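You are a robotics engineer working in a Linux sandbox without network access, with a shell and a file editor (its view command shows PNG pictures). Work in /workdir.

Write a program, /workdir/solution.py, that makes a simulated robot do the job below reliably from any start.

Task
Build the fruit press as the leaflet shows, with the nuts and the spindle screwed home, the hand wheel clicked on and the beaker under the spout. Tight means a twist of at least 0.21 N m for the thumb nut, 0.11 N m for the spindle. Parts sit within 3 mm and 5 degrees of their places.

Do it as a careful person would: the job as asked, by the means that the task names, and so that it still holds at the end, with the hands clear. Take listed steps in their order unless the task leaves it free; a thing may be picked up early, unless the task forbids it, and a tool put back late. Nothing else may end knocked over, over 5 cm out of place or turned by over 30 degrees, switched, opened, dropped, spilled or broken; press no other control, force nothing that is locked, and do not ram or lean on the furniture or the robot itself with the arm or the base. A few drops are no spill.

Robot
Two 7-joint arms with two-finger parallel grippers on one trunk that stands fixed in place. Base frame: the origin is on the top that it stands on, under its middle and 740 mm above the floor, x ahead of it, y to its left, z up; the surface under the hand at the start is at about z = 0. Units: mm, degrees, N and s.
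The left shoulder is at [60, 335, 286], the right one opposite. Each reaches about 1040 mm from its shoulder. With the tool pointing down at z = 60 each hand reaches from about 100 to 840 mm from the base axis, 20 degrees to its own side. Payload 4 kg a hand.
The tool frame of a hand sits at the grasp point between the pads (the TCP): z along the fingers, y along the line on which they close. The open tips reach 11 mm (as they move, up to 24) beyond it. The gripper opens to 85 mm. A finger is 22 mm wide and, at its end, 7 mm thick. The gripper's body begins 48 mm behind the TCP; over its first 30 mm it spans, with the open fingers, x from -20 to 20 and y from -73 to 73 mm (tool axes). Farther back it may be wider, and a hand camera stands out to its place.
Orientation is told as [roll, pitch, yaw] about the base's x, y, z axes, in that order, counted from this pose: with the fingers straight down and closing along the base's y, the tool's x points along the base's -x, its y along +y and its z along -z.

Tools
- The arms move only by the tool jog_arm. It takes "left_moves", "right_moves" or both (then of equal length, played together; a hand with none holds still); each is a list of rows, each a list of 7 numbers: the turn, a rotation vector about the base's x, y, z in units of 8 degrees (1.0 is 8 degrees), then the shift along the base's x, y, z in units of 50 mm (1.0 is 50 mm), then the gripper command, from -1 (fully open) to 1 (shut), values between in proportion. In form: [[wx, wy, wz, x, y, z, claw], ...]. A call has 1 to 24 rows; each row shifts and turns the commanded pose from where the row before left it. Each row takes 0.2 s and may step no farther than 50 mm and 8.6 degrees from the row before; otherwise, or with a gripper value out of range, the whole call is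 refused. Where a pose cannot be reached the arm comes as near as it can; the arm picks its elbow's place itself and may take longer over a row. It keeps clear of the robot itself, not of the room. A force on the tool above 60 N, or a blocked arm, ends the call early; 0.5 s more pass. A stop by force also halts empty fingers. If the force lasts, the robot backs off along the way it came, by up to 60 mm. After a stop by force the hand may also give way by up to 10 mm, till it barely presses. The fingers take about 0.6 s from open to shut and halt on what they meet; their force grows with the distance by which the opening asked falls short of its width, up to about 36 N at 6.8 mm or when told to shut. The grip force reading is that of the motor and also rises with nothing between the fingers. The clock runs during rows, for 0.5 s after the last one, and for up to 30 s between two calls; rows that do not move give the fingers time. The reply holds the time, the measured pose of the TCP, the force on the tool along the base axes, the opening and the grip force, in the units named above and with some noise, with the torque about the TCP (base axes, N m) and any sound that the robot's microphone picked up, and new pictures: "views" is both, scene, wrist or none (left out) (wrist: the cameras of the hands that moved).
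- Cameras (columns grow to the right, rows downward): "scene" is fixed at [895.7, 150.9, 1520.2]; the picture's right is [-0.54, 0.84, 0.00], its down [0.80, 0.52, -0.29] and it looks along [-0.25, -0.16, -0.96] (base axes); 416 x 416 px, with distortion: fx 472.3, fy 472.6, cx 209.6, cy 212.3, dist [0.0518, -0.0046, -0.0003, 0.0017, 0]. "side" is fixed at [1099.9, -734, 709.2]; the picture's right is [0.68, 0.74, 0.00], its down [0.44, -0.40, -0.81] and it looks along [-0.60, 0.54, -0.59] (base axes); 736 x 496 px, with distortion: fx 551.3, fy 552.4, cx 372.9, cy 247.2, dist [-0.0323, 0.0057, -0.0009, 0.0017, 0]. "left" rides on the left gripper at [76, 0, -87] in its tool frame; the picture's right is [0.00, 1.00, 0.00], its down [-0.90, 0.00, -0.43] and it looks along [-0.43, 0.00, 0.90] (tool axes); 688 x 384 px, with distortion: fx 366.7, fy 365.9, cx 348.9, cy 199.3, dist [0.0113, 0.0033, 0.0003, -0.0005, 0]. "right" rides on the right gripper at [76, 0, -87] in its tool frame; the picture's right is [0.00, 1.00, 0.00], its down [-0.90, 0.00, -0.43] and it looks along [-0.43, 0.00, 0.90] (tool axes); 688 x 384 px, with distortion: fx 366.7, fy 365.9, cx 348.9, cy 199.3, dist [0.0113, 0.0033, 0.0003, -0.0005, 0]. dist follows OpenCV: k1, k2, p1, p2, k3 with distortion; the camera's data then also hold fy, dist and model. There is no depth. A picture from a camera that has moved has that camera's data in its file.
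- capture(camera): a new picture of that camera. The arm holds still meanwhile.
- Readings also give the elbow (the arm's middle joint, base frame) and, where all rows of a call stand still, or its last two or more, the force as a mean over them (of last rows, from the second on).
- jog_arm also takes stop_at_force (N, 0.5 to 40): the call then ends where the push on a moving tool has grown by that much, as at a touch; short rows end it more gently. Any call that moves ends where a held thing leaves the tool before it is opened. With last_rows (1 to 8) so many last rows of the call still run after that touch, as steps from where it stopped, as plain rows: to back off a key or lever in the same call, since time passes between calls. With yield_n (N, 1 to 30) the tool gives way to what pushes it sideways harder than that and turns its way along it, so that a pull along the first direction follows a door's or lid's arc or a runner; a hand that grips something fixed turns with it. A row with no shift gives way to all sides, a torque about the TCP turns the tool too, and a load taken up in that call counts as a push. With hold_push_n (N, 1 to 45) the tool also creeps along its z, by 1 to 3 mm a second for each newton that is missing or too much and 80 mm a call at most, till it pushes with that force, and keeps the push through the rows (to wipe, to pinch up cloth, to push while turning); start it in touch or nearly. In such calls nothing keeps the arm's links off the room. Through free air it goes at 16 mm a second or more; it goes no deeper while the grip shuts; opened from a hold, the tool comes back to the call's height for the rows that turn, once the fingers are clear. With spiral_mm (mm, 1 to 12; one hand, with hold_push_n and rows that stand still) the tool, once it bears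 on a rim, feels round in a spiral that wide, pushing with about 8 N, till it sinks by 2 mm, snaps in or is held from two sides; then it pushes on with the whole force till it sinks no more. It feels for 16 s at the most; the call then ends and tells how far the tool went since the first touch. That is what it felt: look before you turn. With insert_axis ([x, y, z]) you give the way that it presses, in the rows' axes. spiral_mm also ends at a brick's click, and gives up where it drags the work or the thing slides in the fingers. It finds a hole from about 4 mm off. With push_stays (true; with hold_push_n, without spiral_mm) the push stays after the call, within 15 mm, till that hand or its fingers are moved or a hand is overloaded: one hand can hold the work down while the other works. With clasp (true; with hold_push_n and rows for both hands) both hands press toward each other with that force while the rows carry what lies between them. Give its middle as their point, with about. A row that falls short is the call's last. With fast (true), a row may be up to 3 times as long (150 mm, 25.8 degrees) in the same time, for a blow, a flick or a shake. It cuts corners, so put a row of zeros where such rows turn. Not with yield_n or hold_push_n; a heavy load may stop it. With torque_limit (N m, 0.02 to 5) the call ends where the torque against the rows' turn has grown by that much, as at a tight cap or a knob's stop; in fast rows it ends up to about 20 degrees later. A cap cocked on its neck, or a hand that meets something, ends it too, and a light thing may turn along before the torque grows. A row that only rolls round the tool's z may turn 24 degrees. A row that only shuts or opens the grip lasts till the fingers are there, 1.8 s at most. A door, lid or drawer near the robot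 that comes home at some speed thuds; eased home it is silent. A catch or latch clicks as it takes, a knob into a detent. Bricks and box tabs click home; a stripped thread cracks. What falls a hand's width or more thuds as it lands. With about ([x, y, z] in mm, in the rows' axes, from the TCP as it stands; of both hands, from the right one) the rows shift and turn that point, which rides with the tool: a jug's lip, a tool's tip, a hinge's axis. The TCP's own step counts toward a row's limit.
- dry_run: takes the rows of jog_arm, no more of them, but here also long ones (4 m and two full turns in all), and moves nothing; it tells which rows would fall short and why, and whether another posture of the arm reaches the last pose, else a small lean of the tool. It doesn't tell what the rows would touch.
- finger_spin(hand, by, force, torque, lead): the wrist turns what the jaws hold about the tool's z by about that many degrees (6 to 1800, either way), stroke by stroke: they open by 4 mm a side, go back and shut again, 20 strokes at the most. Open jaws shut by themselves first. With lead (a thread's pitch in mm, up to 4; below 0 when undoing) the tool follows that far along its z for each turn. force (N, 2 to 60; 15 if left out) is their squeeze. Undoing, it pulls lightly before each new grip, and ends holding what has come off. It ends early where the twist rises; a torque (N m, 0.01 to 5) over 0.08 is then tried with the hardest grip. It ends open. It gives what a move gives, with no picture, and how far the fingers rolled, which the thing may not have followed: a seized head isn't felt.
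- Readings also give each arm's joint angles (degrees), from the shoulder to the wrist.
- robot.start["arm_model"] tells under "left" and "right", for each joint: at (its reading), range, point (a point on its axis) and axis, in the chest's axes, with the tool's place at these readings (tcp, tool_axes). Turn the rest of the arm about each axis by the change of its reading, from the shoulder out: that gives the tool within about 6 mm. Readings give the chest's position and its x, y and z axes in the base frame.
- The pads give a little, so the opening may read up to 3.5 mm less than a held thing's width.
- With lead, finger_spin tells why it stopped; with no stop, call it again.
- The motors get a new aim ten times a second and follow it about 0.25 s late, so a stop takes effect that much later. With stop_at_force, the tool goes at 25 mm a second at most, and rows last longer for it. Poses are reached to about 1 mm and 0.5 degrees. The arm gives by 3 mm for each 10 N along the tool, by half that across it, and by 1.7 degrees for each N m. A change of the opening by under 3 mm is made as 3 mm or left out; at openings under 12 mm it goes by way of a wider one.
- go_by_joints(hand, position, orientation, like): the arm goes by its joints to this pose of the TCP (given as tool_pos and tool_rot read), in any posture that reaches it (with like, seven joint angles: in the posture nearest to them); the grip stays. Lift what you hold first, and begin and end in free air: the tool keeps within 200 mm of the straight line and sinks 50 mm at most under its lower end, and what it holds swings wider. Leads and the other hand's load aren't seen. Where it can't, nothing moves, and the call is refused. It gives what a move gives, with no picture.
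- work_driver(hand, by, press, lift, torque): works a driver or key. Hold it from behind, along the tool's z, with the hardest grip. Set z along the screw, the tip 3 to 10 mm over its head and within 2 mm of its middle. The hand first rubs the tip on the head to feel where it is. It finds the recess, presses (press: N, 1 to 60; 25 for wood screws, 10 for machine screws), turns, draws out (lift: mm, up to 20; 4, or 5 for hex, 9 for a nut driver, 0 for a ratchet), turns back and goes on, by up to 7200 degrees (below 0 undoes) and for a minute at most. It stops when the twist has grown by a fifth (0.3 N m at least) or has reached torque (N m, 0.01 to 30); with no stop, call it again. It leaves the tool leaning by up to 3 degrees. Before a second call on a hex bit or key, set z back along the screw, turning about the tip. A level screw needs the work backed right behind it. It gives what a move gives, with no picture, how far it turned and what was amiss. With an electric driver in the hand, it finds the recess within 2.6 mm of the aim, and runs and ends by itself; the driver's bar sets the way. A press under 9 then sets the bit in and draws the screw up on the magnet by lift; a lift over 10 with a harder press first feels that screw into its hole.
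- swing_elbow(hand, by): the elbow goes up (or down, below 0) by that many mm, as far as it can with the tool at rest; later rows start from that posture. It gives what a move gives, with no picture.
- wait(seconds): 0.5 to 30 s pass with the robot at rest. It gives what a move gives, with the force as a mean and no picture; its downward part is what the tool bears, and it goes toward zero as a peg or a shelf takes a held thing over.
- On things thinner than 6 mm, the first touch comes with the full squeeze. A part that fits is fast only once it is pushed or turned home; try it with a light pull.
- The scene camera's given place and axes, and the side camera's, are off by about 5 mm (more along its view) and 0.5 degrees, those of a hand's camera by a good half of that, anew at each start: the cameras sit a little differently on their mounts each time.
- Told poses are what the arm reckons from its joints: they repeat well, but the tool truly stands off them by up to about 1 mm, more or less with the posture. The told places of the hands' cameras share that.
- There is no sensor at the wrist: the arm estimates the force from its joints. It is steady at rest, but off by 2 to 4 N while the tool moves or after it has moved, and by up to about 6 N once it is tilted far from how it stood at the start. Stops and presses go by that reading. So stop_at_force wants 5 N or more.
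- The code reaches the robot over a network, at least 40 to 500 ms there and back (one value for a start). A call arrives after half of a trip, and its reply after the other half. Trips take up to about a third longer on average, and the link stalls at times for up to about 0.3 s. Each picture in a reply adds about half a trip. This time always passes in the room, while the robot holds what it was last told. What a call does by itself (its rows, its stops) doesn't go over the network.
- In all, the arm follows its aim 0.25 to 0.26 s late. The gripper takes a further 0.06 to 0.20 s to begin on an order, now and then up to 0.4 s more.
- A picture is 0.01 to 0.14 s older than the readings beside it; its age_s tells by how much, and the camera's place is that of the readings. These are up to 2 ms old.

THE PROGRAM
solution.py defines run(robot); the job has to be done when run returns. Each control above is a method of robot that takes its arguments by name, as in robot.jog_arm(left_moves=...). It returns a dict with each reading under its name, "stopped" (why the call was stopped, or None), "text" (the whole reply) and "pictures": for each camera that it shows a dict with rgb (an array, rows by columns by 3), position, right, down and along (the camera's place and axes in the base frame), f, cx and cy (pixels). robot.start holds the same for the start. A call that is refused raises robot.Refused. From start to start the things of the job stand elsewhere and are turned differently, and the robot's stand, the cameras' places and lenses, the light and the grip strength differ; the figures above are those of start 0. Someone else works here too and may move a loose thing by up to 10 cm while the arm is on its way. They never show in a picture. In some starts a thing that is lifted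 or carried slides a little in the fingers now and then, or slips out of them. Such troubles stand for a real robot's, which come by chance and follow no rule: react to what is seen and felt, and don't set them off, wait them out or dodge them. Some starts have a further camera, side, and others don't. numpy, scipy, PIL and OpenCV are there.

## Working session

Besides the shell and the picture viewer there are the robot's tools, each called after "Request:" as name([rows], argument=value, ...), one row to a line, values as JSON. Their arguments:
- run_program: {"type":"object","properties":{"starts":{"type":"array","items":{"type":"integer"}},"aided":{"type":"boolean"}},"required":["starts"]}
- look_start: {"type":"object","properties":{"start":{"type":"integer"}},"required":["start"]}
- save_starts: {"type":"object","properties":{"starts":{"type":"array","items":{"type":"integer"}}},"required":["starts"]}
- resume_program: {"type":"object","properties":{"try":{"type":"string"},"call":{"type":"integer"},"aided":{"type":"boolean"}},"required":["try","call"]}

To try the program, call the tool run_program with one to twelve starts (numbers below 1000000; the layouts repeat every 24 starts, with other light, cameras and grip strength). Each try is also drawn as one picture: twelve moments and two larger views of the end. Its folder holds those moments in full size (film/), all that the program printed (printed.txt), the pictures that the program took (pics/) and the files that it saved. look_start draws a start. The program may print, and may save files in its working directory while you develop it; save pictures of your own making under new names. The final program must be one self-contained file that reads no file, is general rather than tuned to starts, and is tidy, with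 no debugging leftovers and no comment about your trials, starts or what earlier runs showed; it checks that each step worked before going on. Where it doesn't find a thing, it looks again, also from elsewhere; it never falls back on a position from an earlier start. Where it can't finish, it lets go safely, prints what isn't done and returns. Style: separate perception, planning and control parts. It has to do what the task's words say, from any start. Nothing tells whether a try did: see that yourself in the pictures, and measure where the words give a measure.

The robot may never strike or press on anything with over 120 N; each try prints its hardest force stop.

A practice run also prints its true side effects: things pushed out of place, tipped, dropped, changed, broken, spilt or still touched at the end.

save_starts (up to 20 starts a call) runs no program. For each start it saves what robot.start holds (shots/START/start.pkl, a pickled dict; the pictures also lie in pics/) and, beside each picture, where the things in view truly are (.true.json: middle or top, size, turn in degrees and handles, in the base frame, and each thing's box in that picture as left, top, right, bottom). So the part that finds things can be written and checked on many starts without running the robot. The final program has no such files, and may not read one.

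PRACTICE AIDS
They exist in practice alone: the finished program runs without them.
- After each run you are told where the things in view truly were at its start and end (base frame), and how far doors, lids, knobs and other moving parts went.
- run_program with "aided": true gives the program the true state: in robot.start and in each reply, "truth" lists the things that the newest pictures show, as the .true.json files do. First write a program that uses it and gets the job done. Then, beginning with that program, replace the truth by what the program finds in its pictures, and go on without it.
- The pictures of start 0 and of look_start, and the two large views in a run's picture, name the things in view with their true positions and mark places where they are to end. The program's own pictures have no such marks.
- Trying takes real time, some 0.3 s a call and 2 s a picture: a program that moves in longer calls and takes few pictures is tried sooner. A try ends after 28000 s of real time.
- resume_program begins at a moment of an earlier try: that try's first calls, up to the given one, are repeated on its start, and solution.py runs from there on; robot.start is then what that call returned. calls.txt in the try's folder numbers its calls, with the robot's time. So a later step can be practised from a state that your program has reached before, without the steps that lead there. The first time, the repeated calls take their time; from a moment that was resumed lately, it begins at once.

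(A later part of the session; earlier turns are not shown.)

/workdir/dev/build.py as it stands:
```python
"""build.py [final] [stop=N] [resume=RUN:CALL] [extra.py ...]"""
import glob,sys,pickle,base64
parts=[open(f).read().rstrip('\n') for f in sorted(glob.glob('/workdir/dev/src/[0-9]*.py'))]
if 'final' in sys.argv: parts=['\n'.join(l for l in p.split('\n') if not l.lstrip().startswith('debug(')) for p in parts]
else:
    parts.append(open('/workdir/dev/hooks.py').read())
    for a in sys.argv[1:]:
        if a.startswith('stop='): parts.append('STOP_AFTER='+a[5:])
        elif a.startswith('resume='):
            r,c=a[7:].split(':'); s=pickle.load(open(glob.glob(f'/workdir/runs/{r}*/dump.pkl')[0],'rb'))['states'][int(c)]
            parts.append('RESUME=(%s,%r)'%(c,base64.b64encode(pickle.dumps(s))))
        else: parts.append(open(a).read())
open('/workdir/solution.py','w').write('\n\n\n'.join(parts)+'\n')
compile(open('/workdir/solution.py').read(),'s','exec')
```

```bash
cd /workdir/dev; cat src/60_job*
```

```text
# ======================================================================================
# The job: looking, handling, and the leaflet's steps in their order.
# ======================================================================================

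class Lookout:
    """Takes the cameras to where they are needed. One arm at a time is out over the table."""

    def __init__(self, link, arms, scene):
        self.link, self.arms, self.scene = link, arms, scene
        self.active = None

    def arms_for(self, point):
        """Both arms, first the one that is better placed to look at a point."""
        return sorted(self.arms, key=lambda arm: norm(arm.limb.shoulder[:2] - point[:2])
                      + 200 * (arm.camera.mount is None))

    def use(self, arm):
        if self.active not in (None, arm):
            self.active.park(obstacles_in(self.scene))
        self.active = arm

    def view_from(self, arms, target, distance, camera_bearing, obliquity):
        """A picture of a point, taken by the first of some arms that can, in a list; none if none can."""
        obstacles = obstacles_in(self.scene)
        for arm in arms:
            tool = plan_view(arm.limb, np.array(target), distance, camera_bearing, obstacles, 85, obliquity)
            if tool is not None:
                self.use(arm)
                with suppress(OutOfReach):
                    arm.travel(tool, obstacles)
                    arm.asked = 85
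                    return [arm.look()]
        return []

    def begin(self):
        """Takes both hands out of the way, and finds the press and the leaflet."""
        pictures = self.link.readings["pictures"]
        views = [Camera().view(pictures[camera]) for camera in ("scene", "side") if camera in pictures]
        for arm in self.arms:
            arm.sail([arm.limb.raised(arm.stance, 400)])
            arm.park(obstacles_in(self.scene))
        views.append(self.link.view("scene"))
        self.scene.find(views[-1:], self.scene.base)
        for place in ([550, y, 0] for y in (0, 300, -300, 600, -600)):
            if self.scene.base.lost:
                self.scene.find(self.view_from(self.arms_for(place), place, 560, 0, 0), self.scene.base)
        if self.scene.base.lost:
            raise Failure("the base of the press is not to be found")
        self.scene.find_leaflet(views)

    def calibrate(self, arm):
        """Measures how an arm's camera sits, by looking at one thing from all sides."""
        if arm.camera.mount is not None:
            return
        scene, base = self.scene, self.scene.base
        hoops = [hoop for hoop in scene.known() if "hoop" in hoop.name and not (hoop.host or hoop.fallen)]
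        thing = min([base] + hoops, key=lambda thing: abs(norm((thing.middle - arm.limb.shoulder)[:2]) - 450)
                    - 80 * (thing is base))
        target = moved(thing.pose, [0, 0, min(thing.shape.middle[2], PLATE_TOP)])
        distance, outward = 330 if thing is base else 230, bearing(target - arm.limb.shoulder)
        viewpoints = [(0, 1.5, 0)] + [(side, 1, 25) for side in (45, 135, -135, -45)]
        views = [view for side, scale, obliquity in viewpoints
                 for view in self.view_from([arm], target, distance * scale, outward + side, obliquity)]
        found = calibrate(views, thing, scene.known(thing))
        if found is None:
            scene.lose(thing)
            raise Trouble(f"the {thing.name} is not where it was")
        arm.camera.mount = found[0]
        scene.shove(thing, found[1] @ inverse(thing.pose))

    def survey(self):
        """Looks over the table round the press, from more and more places, for the things that stand on it."""
        scene, views = self.scene, []
        for x, y, side in ((50, -280, 0), (50, 280, 0), (150, 0, 0), (-60, 380, 90), (-60, -380, -90), (-120, 0, 0)):
            target = moved(scene.base.pose, [x, y, 0])
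            views += self.view_from(self.arms_for(target), target, 560, heading(scene.base.pose) + side, 0)
            if len(views) >= 2:
                scene.track_large(views, scene.fixtures)
                scene.check(views)
                for thing in scene.lost_standing():
                    scene.find(views, thing)
                if not scene.lost_standing():
                    return

    def tour(self, place):
        """Pictures of a place from four sides."""
        arm, points = self.arms_for(place)[0], obstacles_in(self.scene).points
        self.calibrate(arm)
        tallest = points[(norm(points[:, :2] - place[:2], axis=1) < 70) & (points[:, 2] < 300), 2].max(initial=50)
        target = np.r_[place[:2], 0.6 * tallest]
        views = [view for side in (-140, -60, 60, 140)
                 for view in self.view_from([arm], target, 400, bearing(target - arm.limb.shoulder) + side, 30)]
        self.scene.track_large(views, self.scene.fixtures + [self.scene.base])
        return views

    def seek(self, thing, place):
        """Looks round a place for a lost thing, and for whatever it may have knocked over."""
        scene, views = self.scene, self.tour(place)
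        if len(views) < 2:
            return
        scene.hunt(views, thing, place)
        if not thing.lost and norm(thing.middle[:2] - place[:2]) > 90:
            scene.lose(thing)
            place = thing.middle
            views = self.tour(place)
            scene.hunt(views, thing, place)
        for other in scene.check(views, thing) + scene.check_staves(views, thing):
            scene.hunt(views, other, other.middle)

    def search(self, thing):
        """Looks for a lost thing where it was; if that has been done in vain, all over the table."""
        if thing.sought:
            self.survey()
            for place in search_places(self.scene.ground, thing.middle):
                if thing.lost:
                    self.seek(thing, place)
            if thing.lost:
                raise Failure(f"the {thing.name} is not to be found")
        elif self.scene.colours[thing.name]:
            self.seek(thing, thing.middle)
        else:
            self.survey()
        thing.sought = True


class Handling:
    """Carries out one transfer with one arm, checking each stage."""

    def __init__(self, arm, scene, plan):
        self.arm, self.scene, self.plan = arm, scene, plan
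        self.part, self.grasp, self.seat = plan.part, plan.grasp, plan.seat
        self.kind = KINDS[self.part.name]
        self.under_way = False      # from when the part is taken until it has been looked at in its seat
        self.placed = False

    @property
    def holds(self):
        return bool(self.arm.load) and self.arm.opening > max(self.grasp.width - 4, 0.8)

    def backed_off(self, pose, distance):
        """The tool's pose at some distance from its grasp on the part at a pose."""
        stance = self.arm.limb.stance(pose @ shift(*distance * self.grasp.back) @ self.grasp.tool)
        return pose_of(self.arm.limb.raised(stance))

    def lose(self, thing):
        """Takes a thing that a look has missed for lost. A side from which it keeps being missed is shunned."""
        self.scene.lose(thing)
        self.scene.misses[thing] += 1
        if self.scene.misses[thing] > 2:
            self.arm.limb.shunned.append(self.arm.aim)
        raise Trouble(f"the {thing.name} is not where it should be")

    def spot(self, sway):
        """Places the part anew before it is taken."""
        view, part, scene = self.arm.look(), self.part, self.scene
        if not scene.track(view, part.host or part, sway):
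            self.lose(part.host or part)
        spread = 0.7, sway, 0.3, 0.3, 0.3, bool(self.kind.period)
        if part.host and not scene.refine(view, part, centre_frame(part), spread, 0.3):
            self.lose(part)

    def approach(self):
        """Brings the open fingers to both sides of the part. Returns the pose from which they went in."""
        arm, part, grasp = self.arm, self.part, self.grasp
        part.pose = self.plan.pick
        arm.asked = min(grasp.width + grasp.spare + 20, 85)
        arm.travel(self.backed_off(part.pose, self.kind.look), obstacles_in(self.scene))
        self.spot(5)
        offset, rotation = step_between(self.plan.pick, part.pose)
        if norm(offset) > 15 or norm(rotation) > 15:
            raise Trouble(f"the {part.name} has been moved")
        arm.asked = grasp.width + grasp.spare
        distance = depth_in_hand(part, grasp) + 11
        arm.move(self.backed_off(part.pose, distance))
        self.spot(2)
        outside, goal = self.backed_off(part.pose, distance), part.pose @ grasp.tool
        arm.settle(outside, 1.2)
        if arm.feel(goal, 9, 5) and norm((arm.tool - goal)[:3, 3]) > 3.5:
            self.back_out(outside)
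        return outside

    def back_out(self, outside):
        arm = self.arm
        arm.limb.shunned.append(self.part.pose @ self.grasp.tool)
        arm.load, self.under_way = None, False
        self.scene.lose(self.part)
        arm.grip(self.grasp.width + self.grasp.spare)
        arm.move(outside, 10)
        raise Trouble(f"the {self.part.name} did not come along with the fingers")

    def fetch(self):
        """Takes the part and lifts it free."""
        arm, part, grasp = self.arm, self.part, self.grasp
        outside, way = self.approach(), way_out(part, obstacles_in(self.scene, part))
        if part.host is self.scene.base and self.seat.thread:
            self.unscrew()
        arm.grip(0)
        debug("grip", part.name, arm.opening)
        if abs(arm.opening - grasp.width) > 3.5:
            self.back_out(outside)
        arm.load = part.at(inverse(arm.tool) @ part.pose)
        arm.load.pose[1, 3] = inverse(grasp.tool)[1, 3]
        part.host, part.built, self.under_way = None, None, True
        if arm.feel(shift(*way) @ arm.aim, 20, 5):
            self.back_out(outside)

    def unscrew(self):
        """Takes the part off the thread on which it has been left."""
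        height = self.arm.tool[2, 3]
        for _ in range(3):
            self.arm.spin(-1800, self.seat.pitch, 1.5 * self.seat.torque)
            if self.arm.opening < self.grasp.width + 3:
                break
        self.part.pose = shift(z=self.arm.tool[2, 3] - height) @ self.part.pose

    def sight(self, doubt):
        """Places the held part in the hand, and the thing that it is to go into."""
        arm, part, host = self.arm, self.part, self.plan.host
        view = arm.look()
        part.pose = view.hand.pose @ arm.load.pose
        frame = view.hand.pose.copy()
        frame[:3, 3] = moved(part.pose, self.grasp.point)
        swung = [frame @ turn(y=swing) @ inverse(frame) @ part.pose for swing in both_ways(12, 24, 36) if swing]
        slid = [part.pose @ shift(y=slide) for slide in both_ways(25, 50, 75, 100) if slide and part.shape.slender]
        seen = any(self.scene.refine(view, part, frame, np.multiply(self.grasp.play, [scale, 1] * 3), need, guesses)
                   for scale, need, guesses in ((doubt, 0.45, []), (3, 0.3, swung + slid)))
        arm.load.pose = inverse(view.hand.pose) @ part.pose
        if not seen and host is self.scene.base:
            arm.limb.shunned.append(arm.aim)
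            raise Trouble(f"the {part.name} is not held as it should be")
        spin = 0.2 if doubt == 1 and part.name == "beam" else 9     # the beam hides the base, but not the loose hoops
        found = host and (self.scene.track(view, host, 1.5, spin) or self.scene.track(view, host, 6))
        if not found and host is self.scene.base:
            self.lose(host)

    def insert(self):
        """Brings the held part to its seat, or to where its thread or catch begins."""
        arm, plan, seat = self.arm, self.plan, self.seat
        stop = seat.thread + 3 * seat.clicks
        allowed = min(3.5, (seat.entry - stop) * 0.6) if seat.entry else 3.5

        def tool_at(height, aside=0.0):
            return plan.target(height, aside) @ inverse(arm.load.pose)

        def short():
            return (arm.tool @ arm.load.pose)[2, 3] - plan.target(stop)[2, 3]

        for attempt in range(4):
            arm.travel(tool_at(seat.hover, seat.aside), obstacles_in(self.scene, self.part))
            self.sight(1 + min(attempt, 1))
            obstacles = obstacles_in(self.scene, self.part)
            if obstacles.room_along(arm.limb, tool_at(0), arm.opening, way_in(plan.host, seat)) < -1:
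                raise Trouble(f"the {seat.name} has shifted in the fingers")
            arm.sail([arm.stance_of(tool_at(height, seat.aside)) for height in (seat.hover - 4, seat.entry + 5)], 25)
            if not plan.host:
                arm.feel(tool_at(-20), 7, 2.5)
                return
            if seat.aside and arm.feel(tool_at(5), 8, 4):
                arm.move(tool_at(seat.hover, seat.aside + 6), 8)
                continue
            arm.settle(tool_at(seat.entry + 5))
            if seat.entry > stop + 25:
                arm.feel(tool_at(stop + 6), 9, 5)
            arm.feel(tool_at(stop - 3), 7, 2)
            debug("touched", round(short(), 1))
            if short() > 1.5:
                arm.feel(tool_at(stop - 9), 13, 2.5)
                debug("pushed", round(short(), 1))
            if short() > allowed and attempt and seat.entry:
                arm.grope(3, 12)
                debug("groped", round(short(), 1))
            if short() <= allowed:
                return
            self.draw_out(max(seat.entry + 8 - stop - short(), 8))
            arm.move(tool_at(seat.entry + 8, seat.aside), 8)
        raise Trouble(f"the {seat.name} does not go into its place")

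    def draw_out(self, height):
        """Lifts the held part off its seat again. One that is wedged there is let go, so that it can settle."""
        arm, start = self.arm, self.arm.tool
        arm.rise(height, 8)
        if arm.reading("contact_force")[2] < -18:
            arm.move(start, 8)
            self.let_go()
            raise Trouble(f"the {self.part.name} is wedged")

    def screw(self):
        """Screws the held part home, and then tight."""
        arm, seat = self.arm, self.seat
        needed = seat.thread / seat.pitch * 360
        arm.load, self.part.pose = None, self.plan.target(seat.thread)
        turned, jams = 0.0, 0
        while turned < needed + 1500 and jams < 3:
            rolled, risen = arm.spin(1800 if turned else 480, seat.pitch, 0.3)
            turned += max(rolled, 1)
            if risen and turned > needed - 600:
                arm.spin(40, seat.pitch, seat.torque)
                return
            jams += risen
            if turned < 600:
                centred = self.plan.target(seat.thread - turned / 360 * seat.pitch) @ self.grasp.tool
                arm.sail([np.r_[centred[:3, 3], 0, 0, arm.stance[5]]], 5)
        raise Trouble(f"the {seat.name} does not screw home")

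    def click(self):
        """Presses the held part on until its catch is heard to take, or it withstands a light pull."""
        arm = self.arm
        arm.link.heard = ""
        for force in (30, 38):
            arm.feel(shift(z=-0.8 * force) @ arm.tool, force, 3)
            arm.note_push()
            arm.move(arm.tool, 5)
            if "snap" in arm.link.heard or "click" in arm.link.heard:
                return
        if not arm.feel(shift(z=14) @ arm.aim, 9, 1):
            raise Trouble(f"the {self.seat.name} does not click on")

    def release(self):
        """Opens the fingers and draws them back."""
        arm = self.arm
        arm.load = None
        arm.grip(self.grasp.width + self.grasp.spare)
        arm.move(self.backed_off(arm.aim @ inverse(self.grasp.tool), max(self.seat.entry, 35)), 15)

    def confirm(self):
        """Looks whether the part sits in its seat. One that has been laid down has to be looked for anew."""
        part, seat, scene = self.part, self.seat, self.scene
        home = self.plan.target()
        part.pose, part.host, part.lift, self.under_way = home, self.plan.host, seat.hover, False
        if part.fallen:
            scene.lose(part)
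            return
        self.arm.sail([self.arm.limb.stance(self.backed_off(home, max(self.kind.look, seat.entry)))])
        spread = 2, 2, 2, 1.5, 1.5, 1.5 * bool(self.kind.period)
        seen = scene.refine(self.arm.look(), part, centre_frame(part), spread, 0.45)
        offset, rotation = step_between(*(pose @ shift(*part.shape.middle) for pose in (home, part.pose)))
        debug("seated", part.name, seen, offset.round(1), rotation.round(1))
        if not (seen or seat.thread or seat.clicks) or norm(offset * [1, 1, 0.6]) > 4 or norm(rotation) > 4.5:
            self.lose(part)
        part.pose = home
        if part.host is scene.base:
            part.built = scene.open_steps()[0]

    def deliver(self):
        """Puts the held part into its seat, unless it is there already, and lets go of it."""
        self.under_way = True
        if not self.placed:
            self.insert()
            if self.seat.thread:
                self.screw()
            if self.seat.clicks:
                self.click()
            self.placed = True
        self.release()
        self.confirm()

    def abandon(self):
        """Lets go of a part that is no longer in hand, or lowers one that is until it rests."""
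        if self.holds:
            with suppress(Trouble):
                self.arm.feel(shift(z=-self.arm.aim[2, 3]) @ self.arm.aim, 7, 5)
        self.let_go()

    def let_go(self):
        """Leaves the part where it is; it then has to be looked for."""
        if self.arm.load:
            self.part.pose = self.arm.tool @ self.arm.load.pose
        self.scene.lose(self.part)
        self.under_way = False
        self.release()


class Job:
    ACTIONS = 24    # that one step of the leaflet may take

    def __init__(self, robot):
        link = Link(robot)
        self.scene = Scene()
        self.arms = {arm.limb: arm for arm in (Arm(link, "left"), Arm(link, "right"))}
        self.lookout = Lookout(link, list(self.arms.values()), self.scene)
        self.handling = None
        self.shortfalls = Counter()     # of each arm, since the last transfer that went well

    @property
    def busy(self):
        return bool(self.handling) and self.handling.under_way

    def next_plan(self):
        """An arm that keeps falling short leaves the next transfer to the other, if that one can do it."""
        able = tuple(limb for limb in self.arms if self.shortfalls[limb] < 3)
        for limbs in dict.fromkeys([able, tuple(self.arms)]):
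            plan = limbs and Strategy(self.scene, limbs).next_transfer()
            if plan:
                return plan
        name = self.scene.open_steps()[0].name
        for part in [part for part in self.scene.parts() if part.name == name and not part.built][:1]:
            self.scene.lose(part.host or part)
        raise Trouble(f"no arm can take the {name} to its place")

    def transfer(self):
        plan = self.next_plan()
        arm = self.arms[plan.limb]
        self.lookout.calibrate(arm)
        self.lookout.use(arm)
        try:
            if isinstance(plan, Drag):
                debug("DRAG", plan.part.name, arm.side, round(plan.cost, 2), plan.way)
                self.drag(arm, plan)
            else:
                debug("PLAN", plan.part.name, arm.side, round(plan.cost, 2), plan.grasp.width, round(plan.grasp.cost, 2), plan.host and plan.host.name)
                self.handling = Handling(arm, self.scene, plan)
                self.handling.fetch()
                self.handling.deliver()
        except OutOfReach:
            self.shortfalls[plan.limb] += 1
            raise
        self.shortfalls.clear()
        self.scene.misses.clear()

    def drag(self, arm, plan):
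        """Pulls a part into the open, where it then has to be looked for."""
        arm.asked = 0
        arm.travel(shift(z=40) @ plan.tool, obstacles_in(self.scene))
        self.scene.lose(plan.part)
        if arm.feel(shift(z=-6) @ plan.tool, 6, 4):
            plan.part.pose = shift(*plan.way) @ plan.part.pose
            arm.drag(plan.way, 9)
        arm.rise(40, 15)

    def empty_hand(self):
        """After a trouble: puts down the part if it is still held, and takes it for lost if it is not."""
        handling, arm = self.handling, self.handling.arm
        arm.hold(3)
        free = handling.holds and arm.knocks < 2 and arm.reading("contact_force")[2] > -12
        plan = free and Strategy(self.scene, self.arms).putting_down(handling.plan, arm.load)
        if plan:
            self.handling = Handling(arm, self.scene, plan)
        if plan or handling.placed:
            self.handling.deliver()
        else:
            handling.abandon()

    def advance(self):
        """Does the one thing that is most pressing."""
        if self.busy:
            self.empty_hand()
        elif self.scene.missing():
            self.lookout.search(self.scene.missing())
        else:
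            self.transfer()

    def build(self):
        self.lookout.begin()
        actions = Counter()
        while self.scene.open_steps():
            step = self.scene.open_steps()[0]
            actions[step] += 1
            if actions[step] > self.ACTIONS:
                raise Failure(f"the {step.name} could not be put in its place")
            try:
                self.advance()
            except (Trouble, ValueError) as trouble:
                print(f"Trying again, as {trouble}.")

    def leave(self):
        """Ends with both hands empty and clear of everything."""
        for attempt in range(5):
            try:
                if self.busy and attempt < 2:
                    self.empty_hand()
                if self.busy:
                    self.handling.abandon()
                self.lookout.use(None)
                return
            except Trouble as trouble:
                print(f"Trying again, as {trouble}.")

    def run(self):
        try:
            self.build()
        except Exception as reason:     # whatever it is, the hands must not be left as they are
            print(f"Giving up, as {reason}.")
        self.leave()
        undone = [seat.name for seat in self.scene.open_steps()]
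        print("Not fitted: " + ", ".join(undone) + "." if undone else "The press is built.")


def run(robot):
    Job(robot).run()
```

```bash
cd /workdir/dev; python3 build.py final; sed -n 668,700p /workdir/runs/025_start158/log.txt | cut -c1-200; ls /workdir/runs/025_start158 /workdir/runs/025_start158/film; cat lg.sh
```

```text
   fit#184 v358 spindlex1 sup 0.61 ext 106 d[-0.1  0.   0.1] [ 0.   0.1 -0. ] -> [512.7 633.9   4.3] 31.0 mid[512.8 633.9  46.2]
359 t1405 l jog10 {'stop_at_force': 9} p[512.6, 633.9, 75.1] r[0.0, -0.2, -149.1] F[0.3, -1.2, -0.9] w40.3   J -48 48 -24 82 22 54 -14
360 t1407 l jog1  p[512.7, 633.7, 76.2] r[0.0, -0.2, -149.1] F[0.8, -1.6, -0.4] w27.5   J -48 48 -24 82 22 54 -14
## grip spindle 27.5
361 t1409 l jog11 {'stop_at_force': 20} p[512.3, 634.5, 130.9] r[0.0, -0.2, -149.1] F[0.9, -1.2, -3.4] w27.5   J -49 44 -27 79 21 62 -12
362 t1413 l jog6  p[504.8, 567.3, 139.4] r[0.0, -0.1, -155.9] F[2.5, -0.1, -1.6] w27.5   J -45 39 -29 88 21 58 -13
363 t1416 l jog9  p[494.4, 478.1, 146.0] r[0.0, 0.0, -164.9] F[1.9, -1.0, -0.1] w36.7   J -40 35 -33 97 22 55 -16
364 t1417 l jog1  p[494.4, 478.1, 146.0] r[0.0, 0.0, -164.9] F[1.9, -1.1, -0.1] w0.0   J -40 35 -33 97 22 55 -16
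DROP spindle [494.8 478.2  74.2]
## Trying again, as the left arm was stopped: a drop was injected.
==== step 14 spindle EMPTY at call 364 cpu 361
365 t1418 l jog3  p[494.4, 478.2, 146.0] r[0.0, 0.0, -164.9] F[1.8, -1.1, -0.1] w0.0   J -40 35 -33 97 22 55 -16
   LOSE spindle [494.7 478.3 116.1]
366 t1419 l jog1  p[494.4, 478.1, 146.0] r[0.0, 0.0, -164.9] F[1.8, -1.0, 0.0] w40.0   J -40 35 -33 97 22 55 -16
367 t1421 l jog5  p[494.9, 478.6, 189.7] r[-0.1, 0.0, -164.9] F[1.6, 0.4, 0.8] w40.0   J -41 31 -34 93 19 61 -14
==== step 14 spindle SEARCH spindle False at call 367 cpu 362
368 t1426 l jog20  p[444.3, 396.4, 304.3] r[-0.1, -0.1, 58.1] F[2.2, 0.6, 1.3] w40.0   J -60 32 -80 92 31 83 99
369 t1428 l jog1 {'views': 'wrist'} p[444.5, 396.2, 304.4] r[-0.1, -0.1, 58.1] F[2.6, 0.4, 1.8] w85.1   J -60 32 -80 92 31 83 99
370 t1431 l jog13  p[566.1, 413.4, 304.8] r[0.2, 0.1, 138.0] F[1.7, -2.1, 0.3] w85.1   J -34 36 -49 68 26 87 32
371 t1432 l jog1 {'views': 'wrist'} p[566.3, 413.5, 305.3] r[0.2, 0.1, 138.1] F[2.4, -2.1, -0.2] w85.1   J -34 36 -49 68 26 87 32
372 t1437 l jog18  p[514.5, 572.6, 304.8] r[0.3, -0.1, -101.6] F[2.4, -0.9, -0.3] w85.1   J -39 30 -20 68 10 83 -57
373 t1438 l jog1 {'views': 'wrist'} p[514.6, 572.2, 304.9] r[0.3, -0.1, -101.8] F[2.4, -1.0, -0.3] w85.1   J -39 30 -20 68 10 83 -57
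374 t1441 l jog13  p[405.6, 513.4, 304.3] r[0.1, 0.0, -21.6] F[2.5, 1.7, 1.5] w85.1   J -32 12 -5 93 1 75 -132
375 t1442 l jog1 {'views': 'wrist'} p[405.8, 513.7, 304.4] r[0.0, 0.0, -21.7] F[2.6, 1.6, 1.4] w85.1   J -32 12 -5 93 1 75 -131
   fit#185 v369 leafletx1 sup 0.70 ext 206 d[ 0.1 -2.9  0. ] [0.  0.  0.1] -> [335.   16.4   0. ] -0.3 mid[238.5  16.8 131.5]
   fit#186 v369 basex1 sup 0.78 ext 832 d[-0.1  0.1  0. ] [0.  0.  0.3] -> [467. 245.   0.] 6.1 mid[496.8 248.2 123.5]
   hunt#4
## hunt spindle -8 [434. 177. 128.] 95
   fit#187 v375 blockx1 sup 0.92 ext 119 d[ 1.2 -0.6  0. ] [ 0.   0.  -0.2] -> [514.2 634.7   0. ] 60.8 mid[514.2 634.7  23.6]
   fit#188 v369 beakerx1 sup 0.79 ext 84 d[ 0.7 -0.9  0. ] [0. 0. 0.] -> [685.3 233.    0. ] 0.0 mid[685.3 233.   23.6]
   fit#189 v371 wheelx1 sup 0.84 ext 77 d[-0.1 -1.  -0. ] [0. 0. 0.] -> [645.2 633.9  -0. ] 9.1 mid[645.2 633.9  14.5]
==== step 14 spindle SEARCH spindle True at call 375 cpu 393
376 t1478 l jog24  p[614.6, 60.0, 436.8] r[10.8, 11.6, -172.8] F[1.4, 0.7, 0.4] w85.1   J 12 38 -39 36 24 95 -41
/workdir/runs/025_start158:
calls.txt
dump.pkl
film
film.png
log.txt
pics
printed.txt
solution.py

/workdir/runs/025_start158/film:
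00_0s.png
01_56s.png
02_129s.png
03_189s.png
04_264s.png
05_380s.png
06_602s.png
07_891s.png
08_1274s.png
09_1556s.png
10_1837s.png
11_2111s.png
#!/bin/bash
# lg.sh RUN from to : log lines between calls
f=$(ls -d /workdir/runs/$1* | head -1)/log.txt
awk -v a=$2 -v b=$3 '/^[0-9]+ /{n=$1} n>=a&&n<=b' $f | tr -d "'" | sed 's/, /,/g; s/  */ /g; s/\[ /[/g; s/{views: wrist}/LOOK/; s/stop_at_force: /f/' | cut -c1-${4:-200}
```

```bash
cd /workdir/dev; grep -n "DROP\|hunt \|Trying\|PLAN\|touched\|pushed\|groped\|seated" /workdir/runs/025_start168/log.txt | cut -c1-160 | sed -n 30,110p; cat ex11.py
```

```text
319:## touched 1.2
325:## seated stave True [-0.2  0.  -1.2] [-0.2 -0.2  0.2]
327:## PLAN stave right 0.68 10 0.4 base
348:## touched 3.4
350:## pushed 3.1
356:## seated stave True [ 0.1 -0.1  0.5] [ 0.1 -0.3  0.2]
358:## PLAN stave right 1.19 10 0.4 base
378:## touched 1.8
380:## pushed 1.8
386:## seated stave True [-0.2  0.1  0.3] [-0.3  0.  -0.6]
388:## PLAN stave right 1.15 10 0.4 base
408:## touched -0.2
414:## seated stave True [-0.1  0.1 -0.2] [-0.1  0.3  0.5]
439:## PLAN black hoop left 1.56 12 0.4 base
453:DROP black hoop [227.   30.3 125.8]
454:## Trying again, as the left arm was stopped: a drop was injected.
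472:## hunt black hoop 292 [229.  31.   8.] 0
488:## PLAN black hoop left 1.57 12 0.4 base
507:## touched 1.1
513:## seated black hoop True [0.5 0.  0.5] [ 0.4 -0.3 -0.8]
516:## PLAN brass hoop right 3.87 12 0.4 base
536:## touched -0.2
542:## seated brass hoop True [0.5 0.2 0.5] [ 0.6 -0.8 -0.4]
544:## PLAN plunger right 0.24 26 0.0 base
564:## touched 0.4
570:## seated plunger True [0.3 0.4 0.8] [-0.1  0.1 -0. ]
572:## PLAN beam right 0.75 32 0.0 base
592:## touched 20.1
594:## pushed 20.1
600:## Trying again, as the beam is wedged.
613:## hunt beam 402 [384. -98. 245.] 174
622:## PLAN beam right 0.92 32 0.62 None
637:## Trying again, as the beam did not come along with the fingers.
650:## hunt beam 403 [384. -98. 245.] 174
659:## PLAN beam right 1.6 32 1.14 None
674:## Trying again, as the beam did not come along with the fingers.
687:## hunt beam 405 [384. -98. 245.] 173
696:## PLAN beam right 1.61 32 1.02 None
710:## Trying again, as the beam did not come along with the fingers.
724:## hunt beam 423 [384. -98. 246.] 8
733:## PLAN beam right 1.91 32 0.99 None
747:## Trying again, as the beam did not come along with the fingers.
761:## hunt beam 428 [383. -99. 246.] 172
770:## PLAN beam right 2.44 32 1.08 None
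786:## Trying again, as the beam did not come along with the fingers.
799:## hunt beam 423 [384. -98. 245.] 8
808:## PLAN beam right 2.34 32 0.8 None
822:## Trying again, as the beam did not come along with the fingers.
836:## hunt beam 413 [384. -98. 246.] 9
848:## PLAN beam left 1.12 32 0.87 None
862:## Trying again, as the beam did not come along with the fingers.
876:## hunt beam 429 [383. -99. 245.] 172
# ---- development only: drops parts on purpose
_drop = dict(k=None, steps=None, rng=None, jam=None)
_follow = Arm.follow
def _follow_and_drop(self, poses, **o):
    if self.load and _drop['k'] is not None:
        k = _drop['k']
        if k < len(poses):
            _drop['k'] = None
            if k > 5: _follow(self, poses[:k - 4], **o); poses = poses[k - 4:]; k = 4
            chain = [self.aim] + poses[:k + 3]; rows = []; width = self.opening
            for i, (a, b) in enumerate(zip(chain, chain[1:])):
                off, r = step_between(a, b); off = off * min(1, 49.8 / max(norm(off), 1e-9)); r = r * min(1, 8.55 / max(norm(r), 1e-9))
                rows.append([*(r / 8), *(off / 50), 1 if i < k else 1 - 2 * min(width + 9, 85) / 85])
            rows += [[0] * 6 + [rows[-1][6]]] * 2
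            self.link.call('jog_arm', **{self.side + '_moves': np.round(rows, 5).tolist()})
            for pose in chain: self.yaw = self.stance_of(pose)[5]
            self.aim = self.tool; self.asked = 0; self.hold()
            log('DROP', self.load.name, (self.tool @ self.load.pose)[:3, 3])
            return 'a drop was injected'
        _drop['k'] -= len(poses)
    return _follow(self, poses, **o)
Arm.follow = _follow_and_drop
_fetch = Handling.fetch
def _fetch_and_arm(self):
    if _drop['rng'] is None:
        rng = _drop['rng'] = np.random.default_rng(int(self.scene.base.pose[0, 3] * 100))
        _drop['steps'] = set(rng.permutation(8)[:DROPS[0]].tolist()) | set((8 + rng.permutation(9)[:DROPS[1]]).tolist()); _drop['jam'] = 0
        log('DROPS', sorted(_drop['steps']), 'jam', _drop['jam'])
    step = STEPS.index(self.scene.open_steps()[0]); _drop['k'] = None
    if self.plan.host is self.scene.base and step in _drop['steps']:
        _drop['steps'].discard(step); _drop['k'] = int(_drop['rng'].integers(3, 26))
    _fetch(self)
Handling.fetch = _fetch_and_arm
_screw = Handling.screw
def _screw_and_jam(self):
    _drop['k'] = None
    if STEPS.index(self.scene.open_steps()[0]) == _drop['jam']:
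        _drop['jam'] = None; self.arm.load, self.part.pose = None, self.plan.target(self.seat.thread)
        self.arm.spin(480, self.seat.pitch, 0.3); raise Trouble('a jam was injected')
    _screw(self)
Handling.screw = _screw_and_jam
_build = Job.build
def _build_on(self):
    self.ACTIONS = 16
    for _ in range(4):
        try: return _build(self)
        except Failure as e:
            print('Giving up on a step:', e); self.leave(); S = self.scene; step = S.open_steps()[0]; Lookout.begin = lambda self: None
            if step.name in ('beam', 'spindle'): return
            part = min((t for t in S.things if t.name == step.name and not t.built), key=lambda t: (not t.lost, not t.fallen))
            if not part.lost: S.fixtures.append(replace(part))
            part.pose, part.host, part.built, part.lost = S.base.pose @ step.pose, S.base, step, False
Job.build = _build_on
DROPS = 0, 4

_t0 = _time.time(); _adv2 = Job.advance
def _capped(self):
    if _time.time() - _t0 > 4700: log('CAPPED'); raise SystemExit
    return _adv2(self)
Job.advance = _capped

_sight = Handling.sight
def _sight_askew(self, doubt):
    _sight(self, doubt)
    if self.part.name == 'beam' and self.plan.host is self.scene.base and 'askew' not in _drop:
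        rng = _drop['rng']; _drop['askew'] = rng.random() < 0.6
        if _drop['askew']:
            base = self.scene.base; error = [*rng.normal(0, 0.7, 2), 0, 0, 0, rng.choice([-1, 1]) * rng.uniform(0.6, 1.2)]
            log('ASKEW', np.array(error)); self.scene.shove(base, base.pose @ nudge(error) @ inverse(base.pose))
Handling.sight = _sight_askew
```

View /workdir/runs/025_start158/film.png

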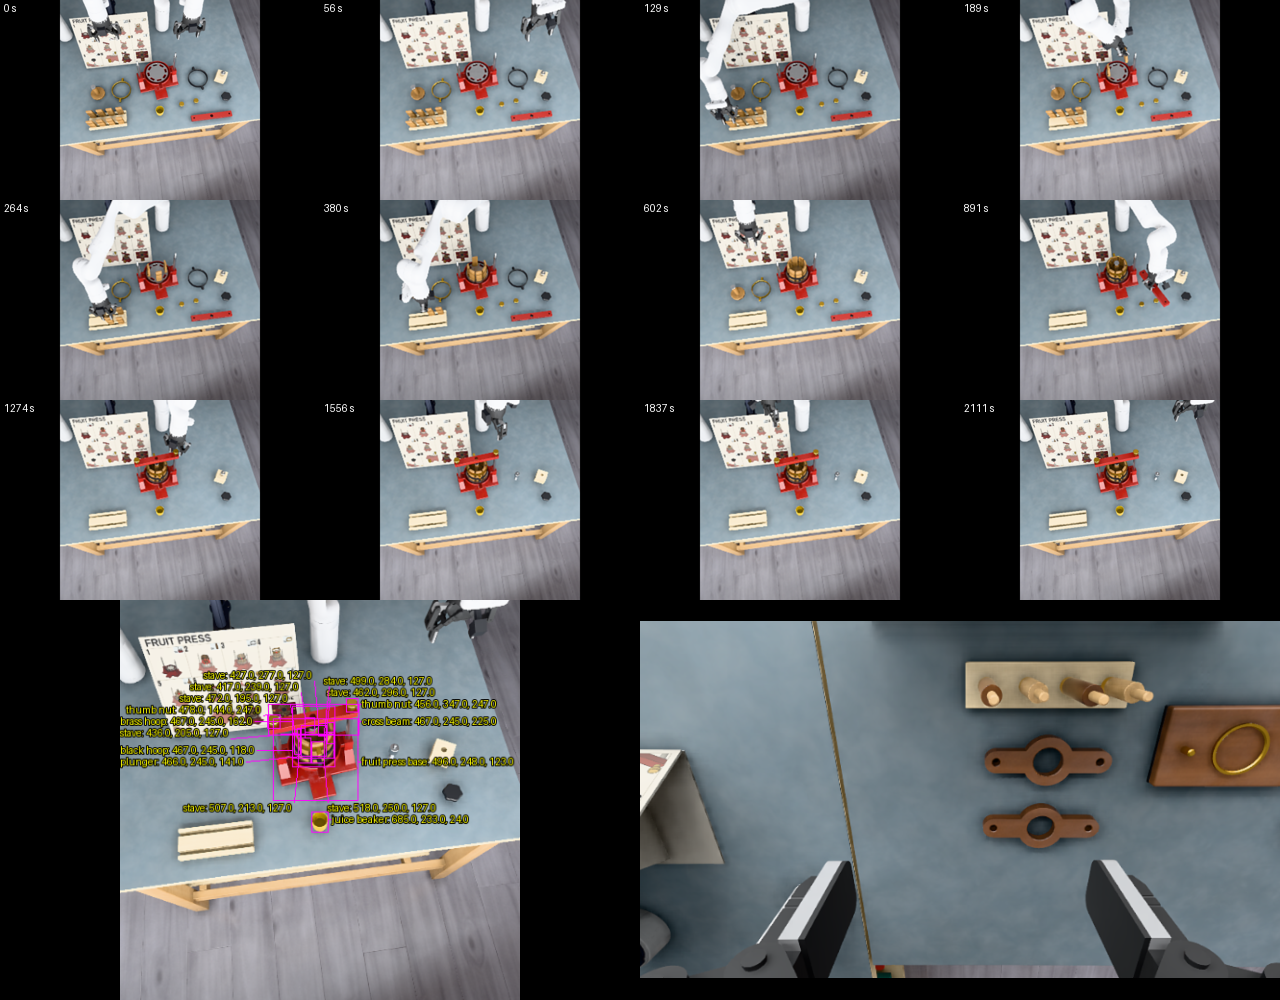

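```bash
cd /workdir/dev; ./lg.sh 025_start168 1 1 >/dev/null; sed -n 572,640p /workdir/runs/025_start168/log.txt | cut -c1-170; ls /workdir/runs/025_start158/pics | sed -n '100,160p' | tr '\n' ' '
```

```text
## PLAN beam right 0.75 32 0.0 base
296 t829 r jog20  p[271.2, 263.1, 178.0] r[0.0, 0.0, -42.6] F[-1.3, 0.8, 1.8] w66.6   J 55 56 -44 52 35 83 50
297 t829 r jog1 {'views': 'wrist'} p[270.7, 263.0, 178.5] r[0.1, 0.0, -42.5] F[-1.3, 0.5, 1.9] w66.6   J 55 56 -44 52 35 83 50
   fit#173 v297 beamx1 sup 0.77 ext 230 d[-1.   1.2  0. ] [ 0.   0.  -0.1] -> [269.5 263.1   0. ] 47.3 mid[269.5 263.1  10. ]
298 t831 r jog5  p[268.6, 262.8, 52.8] r[0.0, 0.0, -42.5] F[-1.1, -0.3, 1.4] w46.4   J 55 63 -40 61 38 68 46
299 t832 r jog1 {'views': 'wrist'} p[269.0, 263.2, 53.3] r[0.1, 0.0, -42.5] F[-1.4, -0.4, 1.4] w46.4   J 54 63 -40 61 38 68 46
   fit#174 v299 beamx1 sup 0.67 ext 219 d[ 0.2 -0.2  0. ] [ 0.  0. -0.] -> [269.7 263.1   0. ] 47.3 mid[269.7 263.1  10. ]
300 t834 r jog5 {'stop_at_force': 9} p[269.8, 263.5, 28.8] r[0.0, 0.0, -42.6] F[-2.3, 0.7, 2.5] w46.4   J 54 66 -40 61 40 66 45
301 t836 r jog1  p[269.7, 263.6, 28.8] r[0.0, 0.0, -42.5] F[-3.1, 0.5, 2.4] w32.0   J 54 66 -40 61 40 66 45
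## grip beam 32.0
302 t837 r jog6 {'stop_at_force': 20} p[269.5, 263.5, 59.6] r[0.0, 0.0, -42.5] F[-1.8, -0.6, -4.7] w32.0   J 54 63 -41 60 39 69 46
303 t844 r jog24  p[331.4, 62.5, 143.9] r[0.1, 0.1, -143.7] F[-0.8, 1.0, -4.5] w32.0   J 41 34 -22 94 15 55 -32
304 t850 r jog22  p[381.6, -100.8, 308.3] r[0.0, -0.3, 133.6] F[-3.4, 1.2, -2.9] w32.0   J 31 13 -5 92 1 76 -82
305 t850 r jog1 {'views': 'wrist'} p[381.5, -100.6, 308.2] r[0.0, -0.3, 133.7] F[-3.0, 1.3, -2.7] w32.0   J 31 13 -5 92 1 76 -82
   fit#175 v305 beamx1 sup 0.77 ext 128 d[ 0.7 -0.3  0. ] [-0.  -1.1  0.1] -> [ 381.8 -100.4  279.4] -136.7 mid[ 381.9 -100.6  289.4]
   fit#176 v305 basex12 sup 0.61 ext 370 d[ 0.6 -0.4  0. ] [ 0.   0.  -0.3] -> [381.9 -99.8  -0. ] 43.1 mid[403.7 -79.4 123.5]
ASKEW [ 1.2 -0.   0.   0.   0.  -0.8]
306 t855 r jog6  p[381.7, -98.5, 279.6] r[-0.1, 1.0, 132.8] F[-1.9, -0.1, -2.4] w32.0   J 32 14 -5 96 2 70 -85
307 t856 r jog6 {'stop_at_force': 9} p[381.9, -98.7, 263.9] r[-0.1, 0.8, 132.8] F[-1.7, 0.7, -0.6] w32.0 STOP5: force  J 32 15 -5 98 2 68 -85
308 t858 r jog12 {'stop_at_force': 7} p[381.8, -98.6, 263.9] r[0.1, 1.2, 132.8] F[-2.1, 0.7, -2.3] w32.0 STOP3: force  J 33 15 -5 98 3 68 -86
## touched 20.1
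309 t859 r jog12 {'stop_at_force': 13} p[381.7, -98.7, 263.9] r[0.1, 1.2, 132.8] F[-2.4, 1.2, -2.2] w32.0 STOP4: force  J 32 15 -5 98 3 68 -86
## pushed 20.1
310 t860 r jog3  p[381.2, -99.6, 269.4] r[0.6, 1.0, 133.2] F[2.4, 1.8, -29.7] w32.0   J 32 15 -5 97 2 69 -85
311 t861 r jog1  p[382.2, -98.8, 269.8] r[-0.1, 1.2, 132.3] F[-0.5, 0.2, -22.7] w32.0   J 33 14 -5 97 3 68 -86
   LOSE beam [383.  -99.1 251. ]
312 t863 r jog1  p[382.5, -97.9, 268.9] r[-0.2, 1.8, 132.1] F[-1.2, 0.6, 0.2] w45.4   J 33 14 -5 97 3 68 -87
313 t865 r jog5  p[381.8, -97.4, 312.6] r[-0.1, 1.3, 132.1] F[-1.9, 0.6, -0.7] w45.4   J 33 13 -5 91 2 76 -86
## Trying again, as the beam is wedged.
==== step 11 beam SEARCH beam False at call 313 cpu 243
314 t867 r jog5  p[432.6, -181.6, 390.5] r[-0.4, -0.1, 121.0] F[-2.8, 2.4, -0.7] w45.4   J 23 12 2 78 0 90 -80
315 t868 r jog1 {'views': 'wrist'} p[432.6, -181.6, 390.5] r[-0.4, -0.1, 121.0] F[-2.9, 2.3, -0.6] w85.1   J 23 12 2 78 0 90 -80
316 t870 r jog7  p[471.0, -137.6, 390.2] r[0.1, 0.0, 156.3] F[-2.5, -1.5, 0.7] w85.1   J 22 20 -4 67 2 93 -50
317 t871 r jog1 {'views': 'wrist'} p[471.1, -137.7, 390.3] r[0.1, 0.0, 156.2] F[-2.5, -1.5, 0.6] w85.1   J 22 20 -4 67 2 93 -50
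318 t875 r jog17  p[372.1, -2.6, 389.9] r[-0.1, 0.2, -83.9] F[-0.7, -0.9, 1.4] w85.1   J 27 22 -30 67 11 94 41
319 t876 r jog1 {'views': 'wrist'} p[372.4, -3.1, 390.1] r[-0.1, 0.3, -84.0] F[-0.6, -1.0, 1.7] w85.1   J 27 22 -30 67 11 94 41
320 t878 r jog7  p[319.4, -27.1, 390.1] r[0.0, 0.0, -48.6] F[-0.8, 1.1, -0.5] w85.1   J 21 15 -39 77 9 91 73
321 t879 r jog1 {'views': 'wrist'} p[319.7, -26.9, 389.9] r[-0.1, 0.0, -48.7] F[-0.7, 1.0, -0.5] w85.1   J 21 15 -39 77 9 91 73
   fit#177 v315 leafletx1 sup 0.80 ext 526 d[0.4 2.2 0. ] [0.  0.  0.1] -> [ 476.7 -523.6    0. ] 25.6 mid[ 389.6 -565.3  131.5]
   fit#178 v315 basex1 sup 0.55 ext 1468 d[-2.1  1.   0. ] [0.  0.  1.2] -> [ 381.  -100.1   -0. ] 43.4 mid[402.7 -79.6 123.5]
   hunt#1
## hunt beam 402 [384. -98. 245.] 174
   fit#179 v319 basex12 sup 0.65 ext 661 d[ 0.3 -0.1  0. ] [ 0.   0.  -0.1] -> [ 381.2 -100.    -0. ] 43.4 mid[403.  -79.5 123.5]
   fit#180 v319 rackx1 sup 0.88 ext 201 d[0.7 0.4 0. ] [ 0.   0.  -0.1] -> [ 701.7 -220.2    0. ] 49.6 mid[ 701.7 -220.2    9.5]
   fit#181 v315 blockx2 sup 0.72 ext 104 d[-1.1  1.1  0. ] [ 0.   0.  -1.3] -> [89.3 97.2  0. ] 34.1 mid[89.3 97.2 23.6]
   fit#182 v319 beakerx1 sup 0.66 ext 73 d[-1.8  1.8  0. ] [0. 0. 0.] -> [462.4  70.6   0. ] 0.0 mid[462.4  70.6  23.6]
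   fit#183 v317 wheelx1 sup 0.78 ext 32 d[ 0.  -0.6  0. ] [ 0.   0.  -0.7] -> [177.6 216.8   0. ] -12.5 mid[177.6 216.8  14.5]
   fit#184 v317 nutx1 sup 0.84 ext 30 d[-0.6 -1.2  0. ] [0. 0. 0.] -> [305.7 127.    0. ] 0.0 mid[305.7 127.   12. ]
   fit#185 v321 nutx1 sup 0.73 ext 50 d[-0.8 -0.2  0. ] [0. 0. 0.] -> [384.  133.2   0. ] 0.0 mid[384.  133.2  12. ]
==== step 11 beam TRANSFER at call 321 cpu 290
## PLAN beam right 0.92 32 0.62 None
322 t914 r jog24  p[398.5, -118.8, 406.1] r[-2.4, -9.3, 139.4] F[-3.9, 1.4, 0.2] w62.4   J 19 13 -7 75 -8 94 -67
323 t916 r jog2  p[401.3, -122.3, 407.2] r[-1.1, -9.7, 131.8] F[-3.2, 1.0, 0.3] w62.4   J 19 13 -6 74 -8 95 -74
324 t916 r jog1 {'views': 'wrist'} p[401.1, -122.2, 406.9] r[-1.0, -9.7, 131.9] F[-3.4, 0.9, 0.4] w62.4   J 19 13 -6 74 -8 95 -74
   fit#186 v324 beamx1 sup 0.77 ext 220 d[-0.3  0.3  0.2] [ 0.7 -0.3  0.2] -> [383.5 -97.7 235.3] -137.9 mid[384.  -98.5 245.3]
325 t918 r jog5  p[388.5, -104.0, 288.7] r[-0.7, -9.4, 132.4] F[-2.3, -0.2, 2.3] w42.2   J 22 15 -7 94 -8 73 -74
326 t919 r jog1 {'views': 'wrist'} p[388.7, -104.3, 289.2] r[-0.8, -9.3, 132.4] F[-2.4, -0.2, 2.2] w42.2   J 22 15 -7 94 -8 73 -74
   fit#187 v326 beamx1 sup 0.75 ext 213 d[-0.2 -0.3  0. ] [0. 0. 0.] -> [383.4 -97.4 235.3] -137.8 mid[383.9 -98.1 245.3]
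327 t921 r jog6 {'stop_at_force': 9} p[386.0, -99.9, 259.3] r[-0.8, -9.4, 132.4] F[-2.0, -1.0, 0.3] w42.2   J 22 16 -8 97 -8 68 -74
328 t923 r jog1  p[385.7, -100.2, 259.7] r[-0.7, -9.4, 132.0] F[-2.2, 0.0, 0.8] w32.0   J 22 16 -7 97 -8 68 -74
## grip beam 32.0
329 t925 r jog6 {'stop_at_force': 20} p[385.2, -100.5, 260.5] r[-0.6, -9.4, 132.0] F[-2.9, -1.2, -5.1] w32.0 STOP4: force  J 22 16 -7 97 -8 68 -74
   LOSE beam [383.9 -98.1 245.3]
330 t927 r jog1  p[385.4, -100.2, 260.4] r[-0.7, -9.2, 131.9] F[-2.7, 0.1, 0.7] w41.6   J 22 16 -7 97 -8 68 -75
331 t928 r jog3  p[389.0, -103.8, 290.6] r[-1.2, -9.3, 132.5] F[-3.3, 0.9, -0.3] w41.6   J 22 15 -7 94 -8 73 -74
## Trying again, as the beam did not come along with the fingers.
==== step 11 beam SEARCH beam False at call 331 cpu 301
332 t930 r jog5  p[433.7, -180.4, 390.8] r[-0.2, -0.1, 121.2] F[-1.8, 0.9, 0.0] w41.6   J 20 12 -2 78 0 90 -81
333 t931 r jog1 {'views': 'wrist'} p[433.6, -180.2, 390.8] r[-0.2, -0.1, 121.3] F[-2.2, 0.9, -0.1] w85.1   J 20 12 -2 78 0 90 -81
216_left.png 220_left.json 220_left.png 222_left.json 222_left.png 228_left.json 228_left.png 236_left.json 236_left.png 238_left.json 238_left.png 240_left.json 240_left.png 252_left.json 252_left.png 254_left.json 254_left.png 256_left.json 256_left.png 258_left.json 258_left.png 261_left.json 261_left.png 263_left.json 263_left.png 269_left.json 269_left.png 276_left.json 276_left.png 279_left.json 279_left.png 281_left.json 281_left.png 284_left.json 284_left.png 286_left.json 286_left.png 288_left.json 288_left.png 290_left.json 290_left.png 293_left.json 293_left.png 295_left.json 295_left.png 301_left.json 301_left.png 308_left.json 308_left.png 312_left.json 312_left.png 314_left.json 314_left.png 325_left.json 325_left.png 327_left.json 327_left.png 329_left.json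 329_left.png 332_left.json 332_left.png 
```

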